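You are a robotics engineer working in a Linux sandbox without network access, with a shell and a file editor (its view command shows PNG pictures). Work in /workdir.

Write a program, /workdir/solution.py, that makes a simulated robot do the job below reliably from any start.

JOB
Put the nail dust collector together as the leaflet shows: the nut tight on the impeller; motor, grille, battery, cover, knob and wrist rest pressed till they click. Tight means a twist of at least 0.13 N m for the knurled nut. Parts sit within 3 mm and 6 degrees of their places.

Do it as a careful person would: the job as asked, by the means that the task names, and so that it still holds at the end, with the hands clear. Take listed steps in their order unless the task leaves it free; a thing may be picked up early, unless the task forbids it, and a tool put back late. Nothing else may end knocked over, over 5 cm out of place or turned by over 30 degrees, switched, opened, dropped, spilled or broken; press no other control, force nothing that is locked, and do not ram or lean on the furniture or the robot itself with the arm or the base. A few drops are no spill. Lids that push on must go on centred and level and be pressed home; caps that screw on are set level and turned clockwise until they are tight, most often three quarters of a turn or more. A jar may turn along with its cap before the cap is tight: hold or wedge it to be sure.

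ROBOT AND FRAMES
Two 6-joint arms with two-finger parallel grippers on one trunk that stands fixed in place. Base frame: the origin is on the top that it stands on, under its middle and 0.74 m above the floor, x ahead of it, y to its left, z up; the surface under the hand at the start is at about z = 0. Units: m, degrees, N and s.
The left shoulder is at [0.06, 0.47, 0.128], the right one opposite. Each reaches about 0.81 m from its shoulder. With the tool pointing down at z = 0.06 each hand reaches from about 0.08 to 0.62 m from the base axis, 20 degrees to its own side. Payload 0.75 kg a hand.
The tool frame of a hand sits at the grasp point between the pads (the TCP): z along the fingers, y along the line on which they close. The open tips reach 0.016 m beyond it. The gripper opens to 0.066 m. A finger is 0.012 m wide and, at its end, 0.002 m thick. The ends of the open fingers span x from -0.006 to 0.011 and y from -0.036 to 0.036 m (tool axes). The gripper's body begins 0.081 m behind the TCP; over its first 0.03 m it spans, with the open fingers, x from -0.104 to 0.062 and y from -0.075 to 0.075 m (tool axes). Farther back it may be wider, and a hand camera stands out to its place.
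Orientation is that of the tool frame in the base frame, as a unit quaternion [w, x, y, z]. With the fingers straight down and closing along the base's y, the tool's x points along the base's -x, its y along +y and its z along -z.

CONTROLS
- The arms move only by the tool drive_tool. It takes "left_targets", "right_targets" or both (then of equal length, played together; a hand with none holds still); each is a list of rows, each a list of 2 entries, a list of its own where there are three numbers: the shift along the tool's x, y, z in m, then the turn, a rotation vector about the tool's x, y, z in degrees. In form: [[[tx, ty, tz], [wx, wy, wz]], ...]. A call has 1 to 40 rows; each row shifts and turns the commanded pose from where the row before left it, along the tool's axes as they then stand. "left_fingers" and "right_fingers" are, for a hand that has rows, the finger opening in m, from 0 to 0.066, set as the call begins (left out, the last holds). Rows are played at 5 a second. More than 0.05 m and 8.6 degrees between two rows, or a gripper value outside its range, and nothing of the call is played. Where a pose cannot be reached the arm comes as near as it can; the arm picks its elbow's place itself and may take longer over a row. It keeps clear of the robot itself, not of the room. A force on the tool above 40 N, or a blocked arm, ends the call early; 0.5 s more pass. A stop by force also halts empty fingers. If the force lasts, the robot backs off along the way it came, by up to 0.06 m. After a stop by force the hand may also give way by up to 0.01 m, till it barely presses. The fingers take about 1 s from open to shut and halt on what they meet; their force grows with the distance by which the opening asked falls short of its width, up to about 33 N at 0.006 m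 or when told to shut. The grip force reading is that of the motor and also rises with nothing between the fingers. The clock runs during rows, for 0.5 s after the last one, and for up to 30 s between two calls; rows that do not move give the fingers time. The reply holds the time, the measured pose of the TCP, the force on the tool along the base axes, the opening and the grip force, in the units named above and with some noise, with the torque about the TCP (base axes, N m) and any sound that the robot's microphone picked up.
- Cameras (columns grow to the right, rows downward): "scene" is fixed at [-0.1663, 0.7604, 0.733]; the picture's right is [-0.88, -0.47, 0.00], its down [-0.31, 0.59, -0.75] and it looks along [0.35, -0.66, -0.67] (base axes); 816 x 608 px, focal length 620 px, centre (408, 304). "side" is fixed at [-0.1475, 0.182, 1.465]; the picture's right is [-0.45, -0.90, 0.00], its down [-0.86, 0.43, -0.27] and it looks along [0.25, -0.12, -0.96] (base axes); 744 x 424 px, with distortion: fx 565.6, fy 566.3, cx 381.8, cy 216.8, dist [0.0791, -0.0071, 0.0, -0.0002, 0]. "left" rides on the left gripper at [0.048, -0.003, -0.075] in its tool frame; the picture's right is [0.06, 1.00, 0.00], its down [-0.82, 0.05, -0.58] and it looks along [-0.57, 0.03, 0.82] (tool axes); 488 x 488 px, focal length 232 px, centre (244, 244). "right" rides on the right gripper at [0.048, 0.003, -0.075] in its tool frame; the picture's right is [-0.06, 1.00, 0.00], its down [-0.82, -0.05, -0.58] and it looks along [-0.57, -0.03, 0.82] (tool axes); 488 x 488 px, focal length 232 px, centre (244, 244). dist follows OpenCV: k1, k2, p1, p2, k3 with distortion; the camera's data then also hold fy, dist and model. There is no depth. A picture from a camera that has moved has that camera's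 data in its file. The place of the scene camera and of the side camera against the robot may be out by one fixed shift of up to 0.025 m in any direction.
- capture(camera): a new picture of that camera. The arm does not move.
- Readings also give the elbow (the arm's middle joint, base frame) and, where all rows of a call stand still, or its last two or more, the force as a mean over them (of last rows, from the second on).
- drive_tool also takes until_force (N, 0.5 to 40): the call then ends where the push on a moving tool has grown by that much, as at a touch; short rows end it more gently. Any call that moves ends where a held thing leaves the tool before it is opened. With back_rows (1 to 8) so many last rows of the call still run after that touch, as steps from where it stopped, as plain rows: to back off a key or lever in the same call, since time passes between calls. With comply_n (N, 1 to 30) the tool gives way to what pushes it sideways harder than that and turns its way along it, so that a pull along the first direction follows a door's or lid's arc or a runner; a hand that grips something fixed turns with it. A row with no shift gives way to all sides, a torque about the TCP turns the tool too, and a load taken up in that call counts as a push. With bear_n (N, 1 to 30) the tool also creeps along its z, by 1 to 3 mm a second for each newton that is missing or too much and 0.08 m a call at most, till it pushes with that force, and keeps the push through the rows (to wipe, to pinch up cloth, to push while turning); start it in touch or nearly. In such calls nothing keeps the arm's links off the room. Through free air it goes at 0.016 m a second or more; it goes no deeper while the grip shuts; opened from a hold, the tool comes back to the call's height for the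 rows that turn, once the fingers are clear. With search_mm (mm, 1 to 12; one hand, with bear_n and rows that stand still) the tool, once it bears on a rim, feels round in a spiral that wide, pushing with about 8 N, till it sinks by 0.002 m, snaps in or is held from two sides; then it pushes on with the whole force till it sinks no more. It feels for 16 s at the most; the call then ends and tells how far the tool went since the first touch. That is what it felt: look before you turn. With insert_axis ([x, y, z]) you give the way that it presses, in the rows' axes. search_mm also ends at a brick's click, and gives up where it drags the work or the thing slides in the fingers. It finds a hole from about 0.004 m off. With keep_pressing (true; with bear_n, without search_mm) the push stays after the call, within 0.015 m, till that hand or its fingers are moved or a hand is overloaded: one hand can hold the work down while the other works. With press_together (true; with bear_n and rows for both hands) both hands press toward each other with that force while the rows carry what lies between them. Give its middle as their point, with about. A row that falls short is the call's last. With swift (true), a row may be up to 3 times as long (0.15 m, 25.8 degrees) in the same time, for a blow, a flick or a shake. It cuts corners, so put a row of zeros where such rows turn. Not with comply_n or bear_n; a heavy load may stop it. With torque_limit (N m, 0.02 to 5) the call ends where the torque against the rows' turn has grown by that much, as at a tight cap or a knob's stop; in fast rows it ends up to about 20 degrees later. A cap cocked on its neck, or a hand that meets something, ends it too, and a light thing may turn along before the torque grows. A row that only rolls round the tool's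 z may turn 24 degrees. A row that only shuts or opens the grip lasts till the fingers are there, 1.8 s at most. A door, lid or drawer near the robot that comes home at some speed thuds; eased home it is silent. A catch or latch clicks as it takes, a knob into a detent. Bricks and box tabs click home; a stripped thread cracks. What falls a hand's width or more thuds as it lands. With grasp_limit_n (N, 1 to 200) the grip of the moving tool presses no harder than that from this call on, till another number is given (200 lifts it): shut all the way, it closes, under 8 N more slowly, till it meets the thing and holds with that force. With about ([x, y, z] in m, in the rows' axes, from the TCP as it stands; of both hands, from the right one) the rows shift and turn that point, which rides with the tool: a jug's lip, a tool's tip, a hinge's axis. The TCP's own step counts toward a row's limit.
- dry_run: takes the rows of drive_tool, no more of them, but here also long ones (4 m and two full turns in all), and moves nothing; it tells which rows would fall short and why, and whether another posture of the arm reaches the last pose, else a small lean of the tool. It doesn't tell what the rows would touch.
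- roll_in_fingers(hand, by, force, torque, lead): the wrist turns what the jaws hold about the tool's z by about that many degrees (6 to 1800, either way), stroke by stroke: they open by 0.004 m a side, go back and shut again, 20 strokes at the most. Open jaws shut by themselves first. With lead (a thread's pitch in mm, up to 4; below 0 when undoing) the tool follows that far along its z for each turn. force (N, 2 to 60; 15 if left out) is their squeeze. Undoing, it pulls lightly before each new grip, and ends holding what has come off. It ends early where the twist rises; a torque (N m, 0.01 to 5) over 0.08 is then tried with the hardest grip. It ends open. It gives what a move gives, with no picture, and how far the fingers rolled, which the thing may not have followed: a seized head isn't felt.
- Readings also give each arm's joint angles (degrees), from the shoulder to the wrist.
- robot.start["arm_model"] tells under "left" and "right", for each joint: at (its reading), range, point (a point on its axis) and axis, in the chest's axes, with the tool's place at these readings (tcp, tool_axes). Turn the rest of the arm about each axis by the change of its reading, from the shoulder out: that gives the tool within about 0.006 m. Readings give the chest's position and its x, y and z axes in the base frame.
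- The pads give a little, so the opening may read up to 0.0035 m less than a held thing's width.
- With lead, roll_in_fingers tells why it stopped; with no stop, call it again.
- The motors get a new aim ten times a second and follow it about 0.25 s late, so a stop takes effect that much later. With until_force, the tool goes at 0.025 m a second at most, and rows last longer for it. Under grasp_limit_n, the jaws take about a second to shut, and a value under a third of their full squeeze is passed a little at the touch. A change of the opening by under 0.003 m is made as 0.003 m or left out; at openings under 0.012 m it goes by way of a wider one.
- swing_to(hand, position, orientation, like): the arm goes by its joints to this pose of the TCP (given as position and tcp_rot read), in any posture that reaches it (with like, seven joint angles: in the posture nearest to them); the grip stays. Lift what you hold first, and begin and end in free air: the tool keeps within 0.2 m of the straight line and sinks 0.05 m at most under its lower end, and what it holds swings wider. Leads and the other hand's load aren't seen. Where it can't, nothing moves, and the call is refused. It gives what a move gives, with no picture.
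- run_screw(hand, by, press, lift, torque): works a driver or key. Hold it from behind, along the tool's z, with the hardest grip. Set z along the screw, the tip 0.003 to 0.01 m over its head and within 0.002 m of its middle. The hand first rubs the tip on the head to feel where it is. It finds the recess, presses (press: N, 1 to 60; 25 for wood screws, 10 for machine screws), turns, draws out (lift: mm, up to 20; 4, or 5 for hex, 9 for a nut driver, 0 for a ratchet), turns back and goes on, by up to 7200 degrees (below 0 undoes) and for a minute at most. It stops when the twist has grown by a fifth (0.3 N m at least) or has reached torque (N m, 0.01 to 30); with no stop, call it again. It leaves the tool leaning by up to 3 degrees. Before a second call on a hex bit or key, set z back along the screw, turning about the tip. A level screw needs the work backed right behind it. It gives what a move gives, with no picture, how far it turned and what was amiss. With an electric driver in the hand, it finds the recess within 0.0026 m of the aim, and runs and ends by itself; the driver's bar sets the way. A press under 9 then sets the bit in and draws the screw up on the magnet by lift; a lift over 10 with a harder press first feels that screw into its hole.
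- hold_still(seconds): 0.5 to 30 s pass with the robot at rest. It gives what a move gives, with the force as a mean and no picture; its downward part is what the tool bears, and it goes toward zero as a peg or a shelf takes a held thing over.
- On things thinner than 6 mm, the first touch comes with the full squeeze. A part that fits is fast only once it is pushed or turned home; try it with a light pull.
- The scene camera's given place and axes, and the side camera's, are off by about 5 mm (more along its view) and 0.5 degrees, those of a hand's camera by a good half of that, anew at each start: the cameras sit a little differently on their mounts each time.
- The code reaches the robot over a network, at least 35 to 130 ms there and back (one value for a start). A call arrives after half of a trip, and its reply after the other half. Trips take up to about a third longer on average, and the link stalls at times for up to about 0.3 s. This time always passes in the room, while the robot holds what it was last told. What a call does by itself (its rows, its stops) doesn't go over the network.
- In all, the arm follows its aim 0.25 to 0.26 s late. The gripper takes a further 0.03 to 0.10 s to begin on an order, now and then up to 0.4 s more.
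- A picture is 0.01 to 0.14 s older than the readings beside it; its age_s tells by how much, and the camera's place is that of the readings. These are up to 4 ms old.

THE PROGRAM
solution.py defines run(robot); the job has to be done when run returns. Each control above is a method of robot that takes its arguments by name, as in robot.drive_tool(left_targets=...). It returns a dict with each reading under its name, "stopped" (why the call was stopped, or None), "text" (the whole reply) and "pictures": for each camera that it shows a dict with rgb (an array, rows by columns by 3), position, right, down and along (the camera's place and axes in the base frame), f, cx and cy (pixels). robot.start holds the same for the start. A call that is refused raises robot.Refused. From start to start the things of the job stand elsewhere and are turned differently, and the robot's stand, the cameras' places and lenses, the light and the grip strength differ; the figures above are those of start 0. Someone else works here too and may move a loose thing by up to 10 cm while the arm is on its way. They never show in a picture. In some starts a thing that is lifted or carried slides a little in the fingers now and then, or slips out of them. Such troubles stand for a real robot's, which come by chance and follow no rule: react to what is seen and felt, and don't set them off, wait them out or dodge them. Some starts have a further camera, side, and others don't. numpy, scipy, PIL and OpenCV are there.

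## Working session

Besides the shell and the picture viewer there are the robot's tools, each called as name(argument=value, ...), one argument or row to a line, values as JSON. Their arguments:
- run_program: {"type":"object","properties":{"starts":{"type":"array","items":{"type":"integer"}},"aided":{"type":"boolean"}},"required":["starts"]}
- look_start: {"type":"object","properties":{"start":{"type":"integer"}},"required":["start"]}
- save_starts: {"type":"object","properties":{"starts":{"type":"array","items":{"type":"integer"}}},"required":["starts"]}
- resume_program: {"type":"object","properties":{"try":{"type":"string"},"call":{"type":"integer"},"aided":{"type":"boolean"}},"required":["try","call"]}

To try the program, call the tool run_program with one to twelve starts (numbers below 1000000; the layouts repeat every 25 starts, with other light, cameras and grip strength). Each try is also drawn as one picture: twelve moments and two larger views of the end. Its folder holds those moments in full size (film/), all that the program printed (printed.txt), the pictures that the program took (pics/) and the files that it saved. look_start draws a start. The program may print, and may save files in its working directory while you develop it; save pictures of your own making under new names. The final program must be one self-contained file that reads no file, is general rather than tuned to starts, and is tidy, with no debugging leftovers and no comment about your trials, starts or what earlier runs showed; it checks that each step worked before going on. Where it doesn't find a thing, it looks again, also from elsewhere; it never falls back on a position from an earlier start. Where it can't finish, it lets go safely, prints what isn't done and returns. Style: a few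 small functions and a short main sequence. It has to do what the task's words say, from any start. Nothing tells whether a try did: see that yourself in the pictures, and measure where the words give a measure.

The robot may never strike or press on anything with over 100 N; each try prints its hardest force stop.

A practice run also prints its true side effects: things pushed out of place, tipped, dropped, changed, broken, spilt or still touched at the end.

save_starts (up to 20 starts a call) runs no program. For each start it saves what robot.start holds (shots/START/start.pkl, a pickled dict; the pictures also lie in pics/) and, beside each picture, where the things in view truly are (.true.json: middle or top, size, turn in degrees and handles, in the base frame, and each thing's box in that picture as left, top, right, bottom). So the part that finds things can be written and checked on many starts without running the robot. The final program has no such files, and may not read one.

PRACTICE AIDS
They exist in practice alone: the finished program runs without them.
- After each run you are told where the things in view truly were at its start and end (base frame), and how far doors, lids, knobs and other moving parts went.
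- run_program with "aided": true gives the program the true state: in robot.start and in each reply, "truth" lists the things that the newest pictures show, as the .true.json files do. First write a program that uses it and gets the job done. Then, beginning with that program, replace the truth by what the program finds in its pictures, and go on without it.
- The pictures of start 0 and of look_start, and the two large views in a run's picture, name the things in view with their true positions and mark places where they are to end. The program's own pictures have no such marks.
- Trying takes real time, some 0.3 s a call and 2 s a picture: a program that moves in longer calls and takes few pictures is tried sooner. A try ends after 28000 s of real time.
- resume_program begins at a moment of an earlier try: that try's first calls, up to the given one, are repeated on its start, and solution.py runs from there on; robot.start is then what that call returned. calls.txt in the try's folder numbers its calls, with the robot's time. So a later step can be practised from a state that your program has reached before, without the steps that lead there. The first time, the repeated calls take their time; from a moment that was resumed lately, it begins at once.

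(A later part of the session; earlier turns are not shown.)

```bash
cd /workdir; wc -l src/*.py; cat src/a_geo.py src/b_parts.py
```

```text
  143 src/a_geo.py
  166 src/b_parts.py
  264 src/c_arm.py
  177 src/d_see.py
  148 src/e_find.py
  187 src/f_bench.py
  141 src/g_plan.py
  185 src/h_work.py
  261 src/i_fit.py
 1672 total
"""Puts the nail dust collector together with two arms and their hand cameras.

Lengths are in mm, poses are 4x4 matrices in the base frame, joint angles are in radians.
"""
import itertools
from collections import namedtuple
from contextlib import suppress
from dataclasses import dataclass, replace
from functools import lru_cache

import cv2
import numpy as np
from numpy.linalg import inv, norm
from scipy.optimize import least_squares
from scipy.spatial.transform import Rotation

X, Y, Z = np.eye(3)
DEG = np.pi / 180
DOWN = np.diag([-1.0, 1.0, -1.0, 1.0])


# ---------------------------------------------------------------- geometry

def pose(position=(0, 0, 0), rotation=np.eye(3)):
    matrix = np.eye(4)
    matrix[:3, :3], matrix[:3, 3] = rotation, position
    return matrix


def twist(vector):
    """The pose made of a shift and a rotation vector."""
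    return pose(vector[:3], cv2.Rodrigues(np.array(vector[3:], float))[0])


def untwist(matrix):
    return np.r_[matrix[:3, 3], Rotation.from_matrix(matrix[:3, :3]).as_rotvec()]


def turn(axis, degrees):
    return twist(np.r_[0, 0, 0, axis * degrees * DEG])


def at(x=0.0, y=0.0, z=0.0, yaw=0.0):
    return pose((x, y, z)) @ turn(Z, yaw)


def apply(matrix, points):
    return points @ matrix[:3, :3].T + matrix[:3, 3]


def heading(vector):
    return np.arctan2(vector[1], vector[0]) / DEG


def gap(start, goal):
    """The shift and the turn from one pose to another, along the base axes."""
    return np.r_[goal[:3, 3] - start[:3, 3], untwist(goal @ inv(start))[3:]]


def spread(shift, degrees):
    """Six standard deviations from those of the shift and of the turn."""
    return np.r_[np.ones(3) * shift, np.ones(3) * degrees * DEG]


def box(a, b, z0, z1, r=0.0, x=0.0, y=0.0, soft=0.0):
    """An upright prism with the half sides a and b, the corner radius r and rims of the radius soft."""
    return x, y, a, b, r, z0, z1, soft


def disc(r, z0, z1, x=0.0, y=0.0):
    return box(r, r, z0, z1, r, x, y)


def distance(prism, points):
    def corner(u, v, r):
        return np.hypot(np.maximum(u + r, 0), np.maximum(v + r, 0)) + np.minimum(np.maximum(u, v) + r, 0) - r

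    x, y, a, b, r, z0, z1, soft = prism
    side = corner(np.abs(points[..., 0] - x) - a, np.abs(points[..., 1] - y) - b, r)
    return corner(side, np.maximum(z0 - points[..., 2], points[..., 2] - z1), soft)


def corners_of(prism):
    """Points that span a prism."""
    x, y, a, b, r, z0, z1, _ = prism
    ring = np.array([turn(Z, angle)[:2, 0] for angle in range(15, 360, 30)])
    return np.array([(u, v, z) for u, v in (x, y) + np.sign(ring) * (a - r, b - r) + r * ring for z in (z0, z1)])


def line(start, end, count):
    """Edge samples along a line: rows of a point and a direction."""
    start, end = np.array(start, float), np.array(end, float)
    points = start + np.outer((np.arange(count) + 0.5) / count, end - start)
    return np.c_[points, np.tile((end - start) / norm(end - start), (count, 1))]


def rim(prism, z, step):
    """Edge samples round a prism at the height z."""
    x, y, a, b, r = prism[:5]
    corners = np.array([(a - r, b - r, 0), (r - a, b - r, 0), (r - a, r - b, 0), (a - r, r - b, 0)]) + (x, y, z)
    samples = []
    for k, (corner, following) in enumerate(zip(corners, np.roll(corners, -1, 0))):
        count = round(r * np.pi / 2 / step)
        angle = (k + (np.arange(count) + 0.5) / max(count, 1)) * np.pi / 2
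        out = np.c_[np.cos(angle), np.sin(angle), 0 * angle]
        samples.append(np.c_[corner + r * out, np.cross(Z, out)])
        out = r * turn(Z, 90 * k + 90)[:3, 0]
        if norm(following - corner) > 1:
            samples.append(line(corner + out, following + out, max(1, int(norm(following - corner) / step))))
    return np.vstack(samples)


def moved(matrix, samples):
    return np.c_[apply(matrix, samples[:, :3]), samples[:, 3:] @ matrix[:3, :3].T]


class Shape:
    """Prisms less hollows, with the edges and the round walls that show in a picture.

    Each wall is a disc and the frame that it stands in. Blanks are parts of another colour.
    """

    def __init__(self, solids, edges, hollows=(), walls=(), blanks=()):
        self.solids, self.edges, self.hollows, self.walls, self.blanks = solids, np.vstack(edges), hollows, walls, blanks
        self.hulls = np.array([corners_of(solid) for solid in solids])
        self.radius = max(np.hypot(abs(x) + a - r, abs(y) + b - r) + r for x, y, a, b, r, *_ in solids)

    def distance(self, points):
        result = np.min([distance(solid, points) for solid in self.solids], 0)
        for hollow in self.hollows:
            result = np.maximum(result, -distance(hollow, points))
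        return result

    def outline(self, eye):
        """The edges and, as seen from the eye, the flanks of the round walls."""
        samples = [self.edges]
        for (x, y, r, _, _, z0, z1, _), frame in self.walls:
            towards = apply(inv(frame), eye)[:2] - (x, y)
            half = np.arccos(min(1, r / norm(towards))) / DEG
            for angle in heading(towards) + np.array([half, -half]):
                foot = (x, y, 0) + r * turn(Z, angle)[:3, 0]
                samples.append(moved(frame, line(foot + z0 * Z, foot + z1 * Z, int(np.clip((z1 - z0) / 2, 2, 30)))))
        return np.vstack(samples)


# ---------------------------------------------------------------- the kit

WELL, BAY, SHAFT, PEGS = (-20.1, 30.05), (-2.1, -71.2), (-69.0, -71.0), (71.0, 0.0)


def housing_shape():
    body, bay = box(95, 105, 3, 69, 7.5), box(35.7, 19.7, 40, 99, 0, *BAY)
    recess, tray = box(67.2, 67.2, 61, 99, 0, *WELL), box(63.2, 63.2, 46.2, 99, 0, *WELL)
    well, seat = disc(57.9, 12, 99, *WELL), box(16.8, 16.8, 5, 99, 0, *WELL)
    pins = [disc(3, 69, 80, *SHAFT), disc(4, 69, 81, PEGS[0], -60), disc(4, 69, 81, PEGS[0], 60)]
    edges = [rim(body, 69, 7), rim(body, 3, 14), rim(recess, 69, 9), rim(bay, 69, 7),
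             rim(well, 46.2, 10), rim(well, 12, 10), rim(seat, 11.5, 6)]
    edges += [rim(box(3, 3, 0, 0, 0, WELL[0], WELL[1] + y), 5, 6) for y in (-8, 8)]
    return Shape([body, *pins], edges, [recess, tray, well, seat, bay])


def leaflet_shape(lean=153):
    steps = [box(95 - k * lean / 16, 210, 0, 33 * k + 33, 0, 95 + k * lean / 16, 0) for k in range(8)]
    corners = [(0, -210, 0), (0, 210, 0), (lean, 210, 265), (lean, -210, 265)]
    return Shape(steps, [line(corners[k - 1], corners[k], 25) for k in range(4)])


def motor_shape(a=16, t=5):
    plate, can, lid, shaft = box(a, a, 0, t), disc(14.8, t, 16.4), disc(14, 16.4, 17.8), disc(3, 17.8, 39.4)
    edges = [rim(plate, 0, 3), rim(plate, t, 3), rim(can, t, 4), rim(can, 16.4, 3), rim(lid, 17.8, 3), rim(shaft, 17.8, 2.4),
             rim(disc(2.2, 0, 0), 39.4, 2), *(line((x, y, 0), (x, y, t), 2) for x in (a, -a) for y in (a, -a))]
    return Shape([plate, can, lid, shaft], edges, walls=[(can, at()), (shaft, at())])


def impeller_shape(r=51.65, t=2, hub=11.7, hole=3.25):
    plate, boss = disc(r, 0, t), disc(hub, t, 12)
    return Shape([plate, boss], [rim(plate, t, 5), rim(boss, 12, 2.5), rim(disc(hole, 0, 12), 12, 1.5)])


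def nut_shape(top=11.38, r=11.75, hole=3.25):
    return Shape([disc(top, 0, 9)], [rim(disc(top, 0, 9), 9, 2), rim(disc(hole, 0, 9), 9, 1.5), rim(disc(r, 0, 9), 0, 3)])


def filter_shape(a=62.5, t=13, inner=57.35, bar=3.95, r=8.6):
    frame, knob = box(a, a, 0, t), disc(r, t, 26)
    panes = [box((inner - bar) / 2, inner, -1, t + 0.1, 0, side * (inner + bar) / 2) for side in (1, -1)]
    return Shape([frame, knob], [rim(frame, t, 5), rim(frame, 0, 9), rim(knob, 26, 2.5), *(rim(p, t, 7) for p in panes)],
                 blanks=panes)


def grille_shape(a=66.5, t=5, inner=59.7, r=16.45):
    frame, knob = box(a, a, 0, t), disc(r, t, 17)
    return Shape([frame, knob], [rim(frame, t, 5), rim(frame, 0, 9), rim(box(inner, inner, 0, t), t, 7), rim(knob, 17, 3)])


def block_shape(a, b, h, r):
    body = box(a, b, 0, h, r)
    return Shape([body], [rim(body, h, 3), rim(body, 0, 4)])


def knob_shape(top=11.1, r=11.8, h=14.8):
    return Shape([disc(top, 0, h)], [rim(disc(top, 0, h), h, 2), rim(disc(r, 0, h), 0, 3)], walls=[(disc(r, 1, h - 3), at())])


def rest_shape(a=92, b=19, h=13, r=8):
    """A cushion: all of its edges are rounded, so that only their flanks show."""
    walls = [(disc(r, r - w, w - r, i * (u - r), j * (v - r)), at(z=h) @ frame) for i in (1, -1) for j in (1, -1)
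             for u, v, w, frame in ((a, b, h, at()), (h, b, a, turn(Y, 90)), (a, h, b, turn(X, 90)))]
    core = [rim(box(a - r - 1, b - r - 1, 0, 0), z, 8) for z in (1.5, 2 * h - 1.5)]
    return Shape([box(a, b, 0, 2 * h, r, soft=r)], core, walls=walls)


@dataclass
class Lie:
    """One way in which a thing can lie on the table."""
    levels: tuple  # two heights between which its plan stays the same
    period: float  # the turn after which it looks the same, 0 if it is round
    poses: tuple = (at(),)  # the poses that it may have then, the usual one first
    rightings: tuple = ()  # holds after which it falls upright: the fingertips' pose, their width, its lean when let go
    shifts: tuple = ()  # holds that only take it to another place


@dataclass
class Thing:
    """Something on the table, with all that is needed to find it, hold it and fit it."""
    name: str
    shape: Shape
    colour: tuple  # ranges of red over green, blue over green and brightness, in logs against the table
    lies: list
    width: float = 0.0  # between the fingers
    grip: float = 0.0  # height of the fingertips over its foot
    seat: np.ndarray = None  # its pose in the housing
    entry: float = 0.0  # how far over its seat it meets its guide
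    sunk: float = 0.0  # how far over its seat its foot stays at most when it is lowered into that
    clicks: bool = True
    round: bool = True  # the fingers may take it from any side
    holes: tuple = ()  # where along it there are holes in its foot, if only they tell its foot from its top
    place: np.ndarray = None  # its pose as last seen
    sure: float = 0.0  # how sure the last search was of that
    trace: np.ndarray = None  # the point where it was last known to be
    inverted: bool = False

    def footing(self):
        """How it lies, and the frame that it lies on."""
        ways = [(lie, body) for lie in self.lies for body in lie.poses]
        lie, body = max(ways, key=lambda way: way[1][2, :3] @ self.place[2, :3])
        return lie, self.place @ inv(body)

    def aloft(self):
        """Whether it lies on something other than the table."""
        return self.footing()[1][2, 3] > 6

    def sits(self, place, goal):
        """Whether, at this place, all of its foot is down in the guide that leads to the goal."""
        way = inv(goal) @ place
        return norm(way[:2, 3]) < 3 and apply(way, self.shape.edges[:, :3] * (1, 1, 0))[:, 2].max() < self.sunk


ANY = (-9, 9)
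WHITE, METAL = ((0.11, 0.36), (-0.03, 0.2), (-0.9, 9)), ((0.09, 0.36), (-0.01, 0.3), ANY)
GREY, MINT = ((0.06, 0.36), (0.04, 0.3), (-9, 0.1)), ((-0.1, 0.12), (-0.05, 0.16), (0.1, 9))
DARK = (0.0, 0.4), (-0.05, 0.35), (-9, -0.2)
ORANGE, BRASS = ((0.6, 9), (-9, -0.2), ANY), ((0.1, 0.62), (-9, -0.1), ANY)
BLUE, GREEN, PINK = ((-9, 0.05), (0.22, 9), ANY), ((-9, -0.11), (-9, 0.05), ANY), ((0.38, 9), (-0.05, 0.45), ANY)


def motor_on_its_side():
    """It rests on its can or on its shaft, and is taken by its plate or, where there is no room for that, by its shaft."""
    def hold(z, yaw, tilt, depth=7):
        return at(z=z, yaw=yaw) @ turn(Y, tilt) @ at(z=-depth)

    poses = [at(-9, 0, 21.4) @ turn(Y, 119.2) @ turn(Z, roll) for roll in (0, 11, -11, 22, -22)]
    rightings = [(hold(5, yaw, tilt), 29, turn(Y, lean)) for yaw, tilt, lean in
                 ((0, -64, 14), (0, -79, 29), (0, -90, 40), (180, 49, 14), (180, 64, 29), (180, 77, 40))]
    tilts = [(yaw, side + tilt) for yaw, side in ((0, -94), (180, 94)) for tilt in (0, -20, 20)]
    shifts = [(hold(5, yaw, tilt), 29, turn(Y, 94)) for yaw, tilt in tilts]
    shifts += [(hold(30, yaw + roll, tilt, 4), 6, turn(Y, 104)) for yaw, tilt in tilts for roll in (0, 25, -25)]
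    return Lie((15, 15), 360, (at(-12, 0, 16.4) @ turn(Y, 94.4), *poses), rightings, shifts)


def rest_on_its_side():
    holds = [at(0, 5, 13) @ turn(X, -90) @ turn(Z, yaw) @ turn(Y, tilt) for yaw in (0, 180) for tilt in (0, -20, 20)]
    poses = [at(z=19) @ turn(X, lean) @ at(z=-13) for lean in (90, 78, 102)]
    return Lie((8, 30), 180, poses, [(tips, 26, turn(X, 45)) for tips in holds])


def kit():
    return [
        Thing("housing", housing_shape(), WHITE, [Lie((5, 67), 360)]),
        Thing("leaflet", leaflet_shape(), WHITE, [Lie((0, 1), 360)]),
        Thing("motor", motor_shape(), METAL, [motor_on_its_side(), Lie((2, 7), 90)], 29, 9, at(*WELL, 6), 6, 3.5),
        Thing("impeller", impeller_shape(), ORANGE, [Lie((0, 3), 0)], 23.4, 4.5, at(*WELL, 24), 22, 18, clicks=False),
        Thing("nut", nut_shape(), BRASS, [Lie((2, 8), 0)], 24, 2, at(*WELL, 36), 10, 10, clicks=False),
        Thing("filter", filter_shape(), BLUE, [Lie((12, 12), 180)], 17.2, 15.5, at(*WELL, 49), 15, 6, clicks=False),
        Thing("grille", grille_shape(), GREY, [Lie((2, 5), 90)], 32.9, 7.5, at(*WELL, 64), 5, 3.5),
        Thing("battery", block_shape(34.8, 18.6, 42, 1), GREEN, [Lie((4, 40), 180)], 38, 33.5, at(*BAY, 40), 29, 20, round=False),
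        Thing("cover", block_shape(38.5, 22.5, 16, 3), MINT, [Lie((15, 15), 180)], 45, 4, at(*BAY, 70), 12, 8, round=False),
        Thing("knob", knob_shape(), METAL, [Lie((3, 14), 0)], 24, 4, at(*SHAFT, 70), 11, 7),
        Thing("rest", rest_shape(), PINK, [Lie((6, 20), 180), rest_on_its_side()], 38, 6, at(*PEGS, 70, 90), 11, 6,
              round=False, holes=(-60, 60)),
    ]


def fixture_shape():
    """The robot's own post and the feet of its arms."""
    pole = [disc(22, z, z + 25, -0.33 * (z - 88)) for z in range(100, 500, 25)]
    feet = [prism for y in (470, -470)
            for prism in (disc(106, 0, 25, 60, y), box(80, 70, 0, 60, 0, -60, y), disc(72, 0, 170, 60, y))]
    return Shape([disc(50, 0, 60), disc(33, 0, 105), *pole, *feet], [np.zeros((0, 6))])
```

```bash
cd /workdir; cat src/c_arm.py src/d_see.py
```

```text
# ---------------------------------------------------------------- arms

JOINTS = [0, 1, 3, 4, 5, 6]
BAND = np.array([0.28, 0.45, 0.3, 0.15, 0.18, 0.15]) * DEG
STIFFNESS = np.array([1.0, 3.6, 3.8, 0.5, 1.2, 0.17]) * 1000 / DEG
RUN_UP = np.array([0.9, -1.8, -1.6, 1.4, 1.4, 1.4]) * DEG
GRAIN = spread(0.1, 0.01)
STILL = [[0, 0, 0], [0, 0, 0]]
OPEN, TIPS = 66.0, 15.5
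PALM, GUARD = box(23, 56, -200, -40), 124  # the robot keeps this box on its hand so far from the axis of its shoulder


class Failure(Exception):
    """A step that did not work."""


class GiveUp(Exception):
    """Something that another try would not mend."""


def camera_pose(picture):
    axes = Rotation.from_matrix(np.c_[picture["right"], picture["down"], picture["along"]])
    return pose(np.array(picture["position"]) * 1000, axes.as_matrix())


class Arm:
    """One arm. A joint truly stands at its reading plus an offset, and trails its aim by
    a bias and by the dead band of its friction; both are allowed for in every move."""

    def __init__(self, robot, side):
        self.robot, self.side, self.heard = robot, side, ""
        model, chest = robot.start["arm_model"][side], np.array(robot.start["chest position"])
        self.q0 = np.radians(model["at"])[JOINTS]
        self.limits = np.radians(model["range"])[JOINTS]
        self.pivots = (np.array(model["point"])[JOINTS] + chest) * 1000
        self.axes = np.array([axis / norm(axis) for axis in np.array(model["axis"])[JOINTS]])
        rotation = Rotation.from_matrix(np.transpose(model["tool_axes"])).as_matrix()
        self.tool0 = pose((model["tcp"] + chest) * 1000, rotation)
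        self.clockwise = np.sign(self.tool0[:3, 2] @ self.axes[5])
        self.mount = inv(self.tool0) @ camera_pose(robot.start["pictures"][side])
        self.offset, self.bias = np.zeros(6), np.zeros(6)
        self.hue = self.load = self.grip = self.width = None
        self.read(robot.start)
        self.aim, self.excess = self.q.copy(), np.eye(4)

    @property
    def tool(self):
        return self.forward(self.q + self.offset)

    def chain(self, q):
        """The tool's pose at these joint angles, and its Jacobian."""
        link, axes, pivots = np.eye(4), [], []
        for axis, pivot, angle in zip(self.axes, self.pivots, q - self.q0):
            axes.append(link[:3, :3] @ axis)
            pivots.append(apply(link, pivot))
            rotation = cv2.Rodrigues(axis * angle)[0]
            link = link @ pose(pivot - rotation @ pivot, rotation)
        tool = link @ self.tool0
        return tool, np.c_[np.cross(axes, tool[:3, 3] - np.array(pivots)), axes].T

    def forward(self, q):
        return self.chain(q)[0]

    def inverse(self, goal, q):
        """The joint angles near q that put the tool at the goal, or None."""
        for _ in range(30):
            tool, jacobian = self.chain(q)
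            error = gap(tool, goal)
            if np.abs(error / spread(0.003, 0.001)).max() < 1:
                return q
            step = np.linalg.solve(jacobian.T @ jacobian + 1e-5 * np.eye(6), jacobian.T @ error)
            q = q + step * min(1, 0.5 / np.abs(step).max())
        return None

    def bearing(self, point):
        return heading(point[:2] - self.pivots[0, :2])

    def posture(self, goal):
        """Joint readings that reach the goal well within the arm's limits, or None."""
        wrist = apply(goal, -200 * Z)
        if not 170 < norm(wrist - self.pivots[1]) < 598:
            return None
        q = np.radians([0.0, 0, 80, 0, 90, 0])
        q[0] = (self.bearing(wrist) - self.bearing(self.forward(q)[:3, 3])) * DEG * self.axes[0, 2]
        tool, jacobian = self.chain(q)
        q[5] = gap(tool, goal)[3:] @ jacobian[3:, 5]
        q = self.inverse(goal, q)
        if q is None:
            return None
        q = (q - self.offset + np.pi) % (2 * np.pi) - np.pi
        inside = (q > self.limits[:, 0] + 4 * DEG).all() and (q < self.limits[:, 1] - 4 * DEG).all()
        shoulder = apply(inv(self.forward(q)), np.array([(*self.pivots[0, :2], z) for z in (60, 85, 110, 132)]))
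        clear = distance(PALM, shoulder).min() > GUARD
        return q if inside and clear and abs(q[3]) < 100 * DEG and q[4] > 12 * DEG else None

    def read(self, reply):
        w, x, y, z = reply[self.side + "_tcp_rot"]
        tool = pose(np.array(reply[self.side + "_position"]) * 1000, Rotation.from_quat([x, y, z, w]).as_matrix())
        angles = np.radians(reply[self.side + "_joint angles"])[JOINTS]
        q = self.inverse(tool, angles)
        self.q = angles if q is None else q
        self.opening = reply[self.side + "_width"] * 1000
        self.squeeze, self.force = reply[self.side + "_grip_force"], reply[self.side + "_ft_force"]
        self.torque = reply[self.side + "_wrist_torque"][2]
        self.heard += reply.get("heard") or ""
        self.reply = reply  #dev

    def drive(self, rows, opening=None, squeeze=200, pushing=False, **options):
        """Plays rows and tells whether they ran to their end. Unless they push or feel for something, they have to."""
        feeling = pushing or bool(options)
        options[self.side + "_targets"] = rows
        if opening is not None:
            options.update({self.side + "_fingers": float(np.clip(opening, 0, OPEN)) / 1000, "grasp_limit_n": squeeze})
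        reply = self.robot.drive_tool(**options)
        self.read(reply)
        if not reply["stopped"] and "out of reach" not in reply["text"]:
            return True
        self.aim = self.q.copy()
        if feeling:
            return False
        if self.load and "left the tool" in (reply["stopped"] or ""):
            self.lose()
        raise Failure(f"the {self.side} arm was held up")

    def lose(self):
        self.load.trace = self.tool[:3, 3]
        self.load.place = self.load = None
        raise Failure("it slipped out of the fingers")

    def play(self, aims, rest=1, **options):
        """Leads the commanded pose through these joint aims. The robot rounds each row; the next makes up for it."""
        rows = []
        for aim in aims:
            step = gap(self.forward(self.aim), self.forward(aim))
            parts = 1 + int(max(norm(step[:3]) / 45, norm(step[3:]) / DEG / 8.3))
            for q in np.linspace(self.aim, aim, parts + 1)[1:]:
                wanted = inv(self.forward(self.aim) @ self.excess) @ self.forward(q)
                step = np.round(untwist(wanted) / GRAIN) * GRAIN
                rows.append((step / spread(1000, 1)).round(4).reshape(2, 3).tolist())
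                self.aim, self.excess = q, inv(wanted) @ twist(step)
        rows += [STILL] * rest
        return all(self.drive(rows[k:k + 40], **options) for k in range(0, len(rows), 40))

    def follow(self, path, learn=1.0, **options):
        """Takes the joints through these readings and learns so much of their bias from it."""
        aims, aim, last, way = [], self.q + self.bias, self.q, np.zeros(6)
        for q in path:
            moving = np.abs(q - last) > 0.01 * DEG
            way = np.where(moving, np.sign(q - last), way)
            aim = np.where(moving, q + self.bias + way * BAND, aim)
            last = np.where(moving, q, last)
            aims.append(aim)
        swept = np.ptp([self.q, *path], axis=0) > 2.5 * BAND
        if not self.play(aims, **options):
            return False
        miss = path[-1] - self.q
        bias = self.bias + learn * miss * (swept | (np.abs(miss) > 2 * BAND))
        self.bias = np.clip(bias, -1.2 * DEG, 1.2 * DEG)
        self.aim = self.aim + self.bias - bias
        return True

    def trace(self, tools, **options):
        """Takes the tool through these poses."""
        q, path = self.q + self.offset, []
        for tool in tools:
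            q = self.inverse(tool, q)
            if q is None:
                raise Failure(f"it is out of the {self.side} arm's reach")
            path.append(q - self.offset)
        return self.follow(path, **options)

    def ramp(self, start, end, stride=32):
        """Joint readings from start to end, one a row, eased in and out."""
        poses = [self.forward(q) for q in np.linspace(start, end, 9)]
        steps = np.array([gap(a, b) for a, b in zip(poses, poses[1:])])
        rows = 8 * max(norm(steps[:, :3], axis=1).max() / stride, norm(steps[:, 3:], axis=1).max() / DEG / 7)
        speed = np.r_[0.3, 0.7, np.ones(int(rows)), 0.6, 0.3, 0.1] if rows > 1 else np.array([0.7, 0.3])
        return [start + share * (end - start) for share in np.cumsum(speed) / speed.sum()]

    def straight(self, goal, stride=12, **options):
        """Moves the tool along a straight line."""
        start, step = self.tool, gap(self.tool, goal)
        speed = np.r_[0.5, np.ones(int(max(norm(step[:3]) / stride, norm(step[3:]) / DEG / 4))), 0.6, 0.35, 0.2, 0.1]
        self.trace([pose(start[:3, 3] + share * step[:3], (twist(share * step) @ start)[:3, :3])
                    for share in np.cumsum(speed) / speed.sum()], **options)

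    def levers(self, grip):
        """The Jacobian of the frame at grip in the tool."""
        tool, jacobian = self.chain(self.q + self.offset)
        jacobian[:3] += np.cross(jacobian[3:].T, tool[:3, :3] @ grip[:3, 3]).T
        return jacobian

    def settle(self, goal, near, grip=np.eye(4), over=0.0):
        """Brings the frame at grip so high over the goal that the shoulder alone would lower it there.

        Gives the number of steps that it took.
        """
        for steps in range(12):
            jacobian = self.levers(grip)
            swing = jacobian[:, 1] / jacobian[2, 1]
            error = gap(self.tool @ grip, goal) + over * swing
            rest = error - error[2] * swing
            if norm(error[:3]) > 12 or norm(error[3:]) > 4 * DEG:
                self.straight(at(z=over) @ goal @ inv(grip))
            elif norm(rest[:2]) > 2 + near or abs(error[2]) > 1.5 + near or norm(rest[3:5]) > (0.6 + near / 2) * DEG:
                self.nudge(np.linalg.solve(jacobian, error))
            elif norm(rest[:2]) > near or abs(rest[5]) > 0.7 * near * DEG:
                step = np.linalg.solve(jacobian[[0, 1, 5], 3:], rest[[0, 1, 5]])
                self.shake(np.r_[0, 0, 0, step * (np.abs(step) > 0.17 * near * DEG)])
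            else:
                break
        return steps

    def shake(self, step):
        """A finer step still: the joints swing to and fro and come to rest in the middle of their dead band."""
        goal, moving = self.q + step, step != 0
        self.play([goal + self.bias + swing * DEG * moving for swing in (1.3, -1.1, 0.9, -0.7, 0.5, -0.3, 0)])
        self.bias = self.bias + 0.4 * moving * (goal - self.q)

    def dip(self, depth):
        """Lowers the tool by the shoulder alone, so that no other joint slips."""
        step = np.eye(6)[1] * depth / -self.levers(np.eye(4))[2, 1]
        self.follow([self.q + share * step for share in (0.3, 0.6, 0.85, 1)], 0)

    def nudge(self, step):
        """A step so small that the joints would stick: they take a run-up from above."""
        self.follow([self.q + step + share * RUN_UP * (step != 0) for share in (1, 0.75, 0.5, 0.3, 0.15, 0.05, 0)], 0.6)

    def sink_to(self, height):
        """Shifts the shoulder's aim on till the fingertips are at this height."""
        for _ in range(4):
            miss = apply(self.tool, TIPS * Z)[2] - height
            if abs(miss) > 1.2 and self.force[2] < 8:
                step = np.eye(6)[1] * miss / -self.levers(at(z=TIPS))[2, 1]
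                self.play([self.aim + step / 2, self.aim + step])

    def lead(self, force):
        """How far each aim has to lead its joint for the fingertips to push with this force."""
        return force @ self.levers(at(z=TIPS))[:3] / STIFFNESS

    def push(self, force):
        """Adds this force to its push and eases off again."""
        shares = 0.3, 0.55, 0.75, 0.9, 1, 1, 1, 0.6, 0.2, 0
        self.play(self.aim + np.outer(shares, self.lead(force)), pushing=True)

    def feel_round(self, force):
        """Bears down and searches for a way in; a stop on force then takes the push off."""
        way = self.tool[:3, :3].T @ (at(yaw=self.bearing(self.tool[:3, 3])) @ turn(Y, 10))[:3, :3] @ -Z
        if self.drive([STILL] * 15, bear_n=force, insert_axis=way.tolist(), search_mm=2.5):
            self.drive([[(way * 0.004).tolist(), [0, 0, 0]]] * 10, until_force=0.5)

    def rolled(self, aim, degrees):
        """The aim with the hand rolled to this angle, clockwise."""
        return np.r_[aim[:5], self.clockwise * degrees * DEG]

    def fingers(self, opening, squeeze=200):
        self.drive([STILL] * (3 if abs(opening - self.opening) < 16 else 6), opening, squeeze)

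    def look(self):
        reply = self.robot.capture(camera=self.side)
        self.heard += reply.get("heard") or ""
        return View(self, reply["pictures"][self.side])


# ---------------------------------------------------------------- seeing

FINGER = np.array([(16.9, 21.9, -28.5), (8.75, 0.07, 15.5), (-1.6, 0, 15.5), (-26.3, 6.9, -52.5)])
STEPS = np.r_[1:10, 10:40:2, 40:140:3]


def sample(image, pixels, blend=cv2.INTER_LINEAR):
    pixels = np.asarray(pixels, np.float32)
    return cv2.remap(image, pixels[..., 0], pixels[..., 1], blend)


class View:
    """A picture of a hand camera with the posture that it was taken in."""

    def __init__(self, arm, picture):
        self.arm, self.q, self.opening, self.rgb = arm, arm.q.copy(), arm.opening, picture["rgb"]
        self.focal, self.centre = picture["f"], np.array([picture["cx"], picture["cy"]]) - 0.5
        self.free = self.mask()

    @property
    @lru_cache(2)
    def soft(self):
        return cv2.GaussianBlur(np.float32(self.rgb), (0, 0), 0.7)

    @property
    @lru_cache(2)
    def light(self):
        return cv2.GaussianBlur(np.float32((np.arange(256) / 255) ** 2.2)[self.rgb], (0, 0), 0.7)

    @property
    def tint(self):
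        """Logs of red over green, of blue over green and of green."""
        return cv2.transform(np.log(self.soft + 6), np.float32([(1, -1, 0), (0, -1, 1), (0, 1, 0)]))

    @property
    def tool(self):
        return self.arm.forward(self.q + self.arm.offset)

    @property
    def camera(self):
        return self.tool @ self.arm.mount

    def project(self, points):
        """Pixels of points that are given in the camera's frame."""
        return points[..., :2] / np.maximum(points[..., 2:], 1) * self.focal + self.centre

    def mask(self):
        """1 where the picture is clear of its border and of the fingers."""
        free = np.zeros(self.rgb.shape[:2], np.uint8)
        free[3:-12, 3:-3] = 1
        for side in (1, -1):
            corners = (FINGER + Y * self.opening / 2) * (1, side, 1)
            back, top, tip, inner = self.project(apply(inv(self.arm.mount), corners))
            knee = top + (back - top) * min(1, (15 + self.opening ** 2 / 60) / (back - top)[1])
            foot = tip + 2 * (inner - tip)
            corners = np.int32([knee, top, tip, foot, foot + (side * 600, 0), knee + (side * 600, 0)])
            cv2.fillPoly(free, [corners], 0)
            cv2.polylines(free, [corners], True, 0, 7)
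        return free.astype(np.float32)

    def normals(self, samples):
        pixels = self.project(samples[:, :3])
        along = self.project(samples[:, :3] + 0.1 * samples[:, 3:]) - pixels
        along /= norm(along, axis=1, keepdims=True) + 1e-9
        return pixels, along[:, ::-1] * (1, -1)

    def profile(self, image, pixels, normals, steps, blend=cv2.INTER_LINEAR):
        """The change of colour across edges, at these steps along their normals."""
        spots = pixels[:, None] + normals[:, None] * steps[..., None]
        along = normals[:, None, ::-1] * (-1.5, 1.5)
        values = sum(sample(image, spots + k * along, blend) for k in (-1, 0, 1)) / 3
        return values[:, 2:] - values[:, :-2]

    def edges(self, samples, reach, faint):
        """For edge samples in the camera's frame: the edges found, their normals and weights."""
        pixels, normals = self.normals(samples)
        steps = np.arange(-reach - 1, reach + 1.1, 0.5)
        change = norm(self.profile(self.soft, pixels, normals, steps[None]), axis=2) / np.sqrt(3)
        peaks = change[:, 1:-1] * (change[:, 1:-1] >= np.maximum(np.maximum(change[:, 2:], change[:, :-2]), faint))
        best = (np.sqrt(peaks) * np.exp(-1.4 * (steps[2:-2] / reach) ** 2)).argmax(1)
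        strength, offset = peaks[np.arange(len(peaks)), best], steps[2:-2][best]
        for _ in range(2):
            slope = self.profile(self.light, pixels, normals, offset[:, None] + np.arange(-2, 3), cv2.INTER_CUBIC)
            a, b, c = (slope * slope[:, 1:2]).sum(2).T
            offset = offset + np.clip(0.5 * (a - c) / np.minimum(a - 2 * b + c, -1e-9), -0.7, 0.7)
        return pixels + normals * offset[:, None], normals, np.minimum(strength, 12) / 12

    def grain(self, blur):
        """A map of the direction of the edges, as the cosine and sine of twice its angle."""
        u, v = (cv2.Sobel(self.soft, cv2.CV_32F, *order, scale=1 / 8) for order in ((1, 0), (0, 1)))
        uu, vv, uv = (u * u).mean(2), (v * v).mean(2), (u * v).mean(2)
        weight = self.free / np.sqrt((uu + vv + 4) * (uu + vv + 60))
        return cv2.GaussianBlur(np.dstack([(uu - vv) * weight, 2 * uv * weight]), (0, 0), blur)

    def visible(self, shape, place, others=()):
        """The edge samples of a shape that are not seen end-on and that neither it, the others nor the fingers hide."""
        camera = self.camera
        samples = shape.outline(apply(inv(place), camera[:3, 3]))
        samples = samples[sample(self.free, self.project(apply(inv(camera) @ place, samples[None, :, :3])))[0] > 0.9]
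        if not len(samples):
            return samples
        points = apply(place, samples[:, :3])
        rays = camera[:3, 3] - points
        rays /= norm(rays, axis=1, keepdims=True)
        trail = points[:, None] + rays[:, None] * STEPS[:, None]
        seen = shape.distance(apply(inv(place), trail)).min(1) > -0.1
        seen &= np.abs((rays @ place[:3, :3] * samples[:, 3:]).sum(1)) < 0.92
        for other, other_place in others:
            if other.distance(apply(inv(other_place), trail[::8, ::4])).min() < 30:
                seen &= other.distance(apply(inv(other_place), trail[:, 3:])).min(1) > 1.2
        return samples[seen]


def refine(view, samples, frame, slack, x, reaches, faint=2.0):
    """Draws edge samples, given in a frame, onto the picture's edges by a twist x of that frame.

    Gives the twist and the share of the samples that came to lie on an edge; less if the edges of one direction miss.
    """
    to_camera = inv(view.camera) @ frame
    for reach in reaches:
        found, normals, weight = view.edges(moved(to_camera @ twist(x), samples), reach, faint)
        noise = 0.3 + 0.15 * reach ** 1.3
        for _ in range(4):
            local = apply(twist(x), samples[:, :3])
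            points = apply(to_camera, local)
            miss = ((view.project(points) - found) * normals).sum(1)
            depth = np.maximum(points[:, 2:], 1)
            pull = np.c_[normals, -(normals * points[:, :2]).sum(1) / depth[:, 0]] * view.focal / depth
            pull = pull @ to_camera[:3, :3]
            jacobian = np.c_[pull, np.cross(local - x[:3], pull)]
            weighted = jacobian.T * weight / (noise ** 2 + (2 * miss) ** 2)
            x = x - np.linalg.solve(weighted @ jacobian + np.diag(slack ** -2), weighted @ miss + x / slack ** 2)
    hits = np.sqrt(weight) * np.exp(-(miss / 0.9) ** 2)
    worst = np.linalg.eigvals(np.linalg.solve(normals.T @ normals + 0.01 * np.eye(2), normals.T * hits @ normals)).real.min()
    return x, min(hits.mean(), 2 * worst)


def guesses(view, samples, frame, slack, count):
    """The few distinct twists within the slack that put most samples on edges."""
    to_camera = inv(view.camera) @ frame
    twists = np.random.default_rng(0).uniform(-2, 2, (2000, 6)) * slack
    turned = Rotation.from_rotvec(twists[:, 3:]).as_matrix() @ samples[:, :3].T
    pixels = view.project(apply(to_camera, turned.transpose(0, 2, 1) + twists[:, None, :3]))
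    u, v = view.normals(moved(to_camera, samples))[1].T
    score = (sample(view.grain(1.5), pixels) * np.c_[u * u - v * v, 2 * u * v]).sum((1, 2))
    for _ in range(count):
        best = score.argmax()
        yield twists[best]
        score[norm(pixels - pixels[best], axis=2).mean(1) < 3] = -np.inf


def fit(view, shape, frame, slack, body=np.eye(4), others=(), enough=0.25):
    """Fits a shape that lies near frame @ body; the slack is along the frame's axes.

    Gives its pose and how well it matches, from 0 to 1; less if not enough of its edges show.
    """
    samples = moved(body, view.visible(shape, frame @ body, others))
    if len(samples) < 12:
        return frame @ body, 0.0
    starts = [np.zeros(6), *guesses(view, samples, frame, slack, 4)]
    x = max((refine(view, samples, frame, slack, x, (6, 4, 3, 2)) for x in starts), key=lambda r: r[1])[0]
    samples = moved(body, view.visible(shape, frame @ twist(x) @ body, others))
    if len(samples) < 12:
        return frame @ body, 0.0
    x, match = refine(view, samples, frame, slack, x, (3, 2, 2))
    return frame @ twist(x) @ body, match * min(1, len(samples) / len(shape.edges) / enough)


def fit_mount(view):
    """Finds where the camera truly sits on the hand, from the open fingers in its picture."""
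    half = np.vstack([line(*FINGER[:2], 20)[5:-1], line(*FINGER[1:3], 7)[2:-2], line(*FINGER[2:], 20)[1:-4]])
    half[:, 1] += view.opening / 2
    samples = moved(inv(view.arm.mount), np.r_[half, half * (1, -1, 1, 1, -1, 1)])
    x, match = refine(view, samples, view.camera, spread(3, 0.3), np.zeros(6), (22, 16, 10, 6, 4, 3, 2), faint=6)
    return view.arm.mount @ inv(twist(x)), match
```

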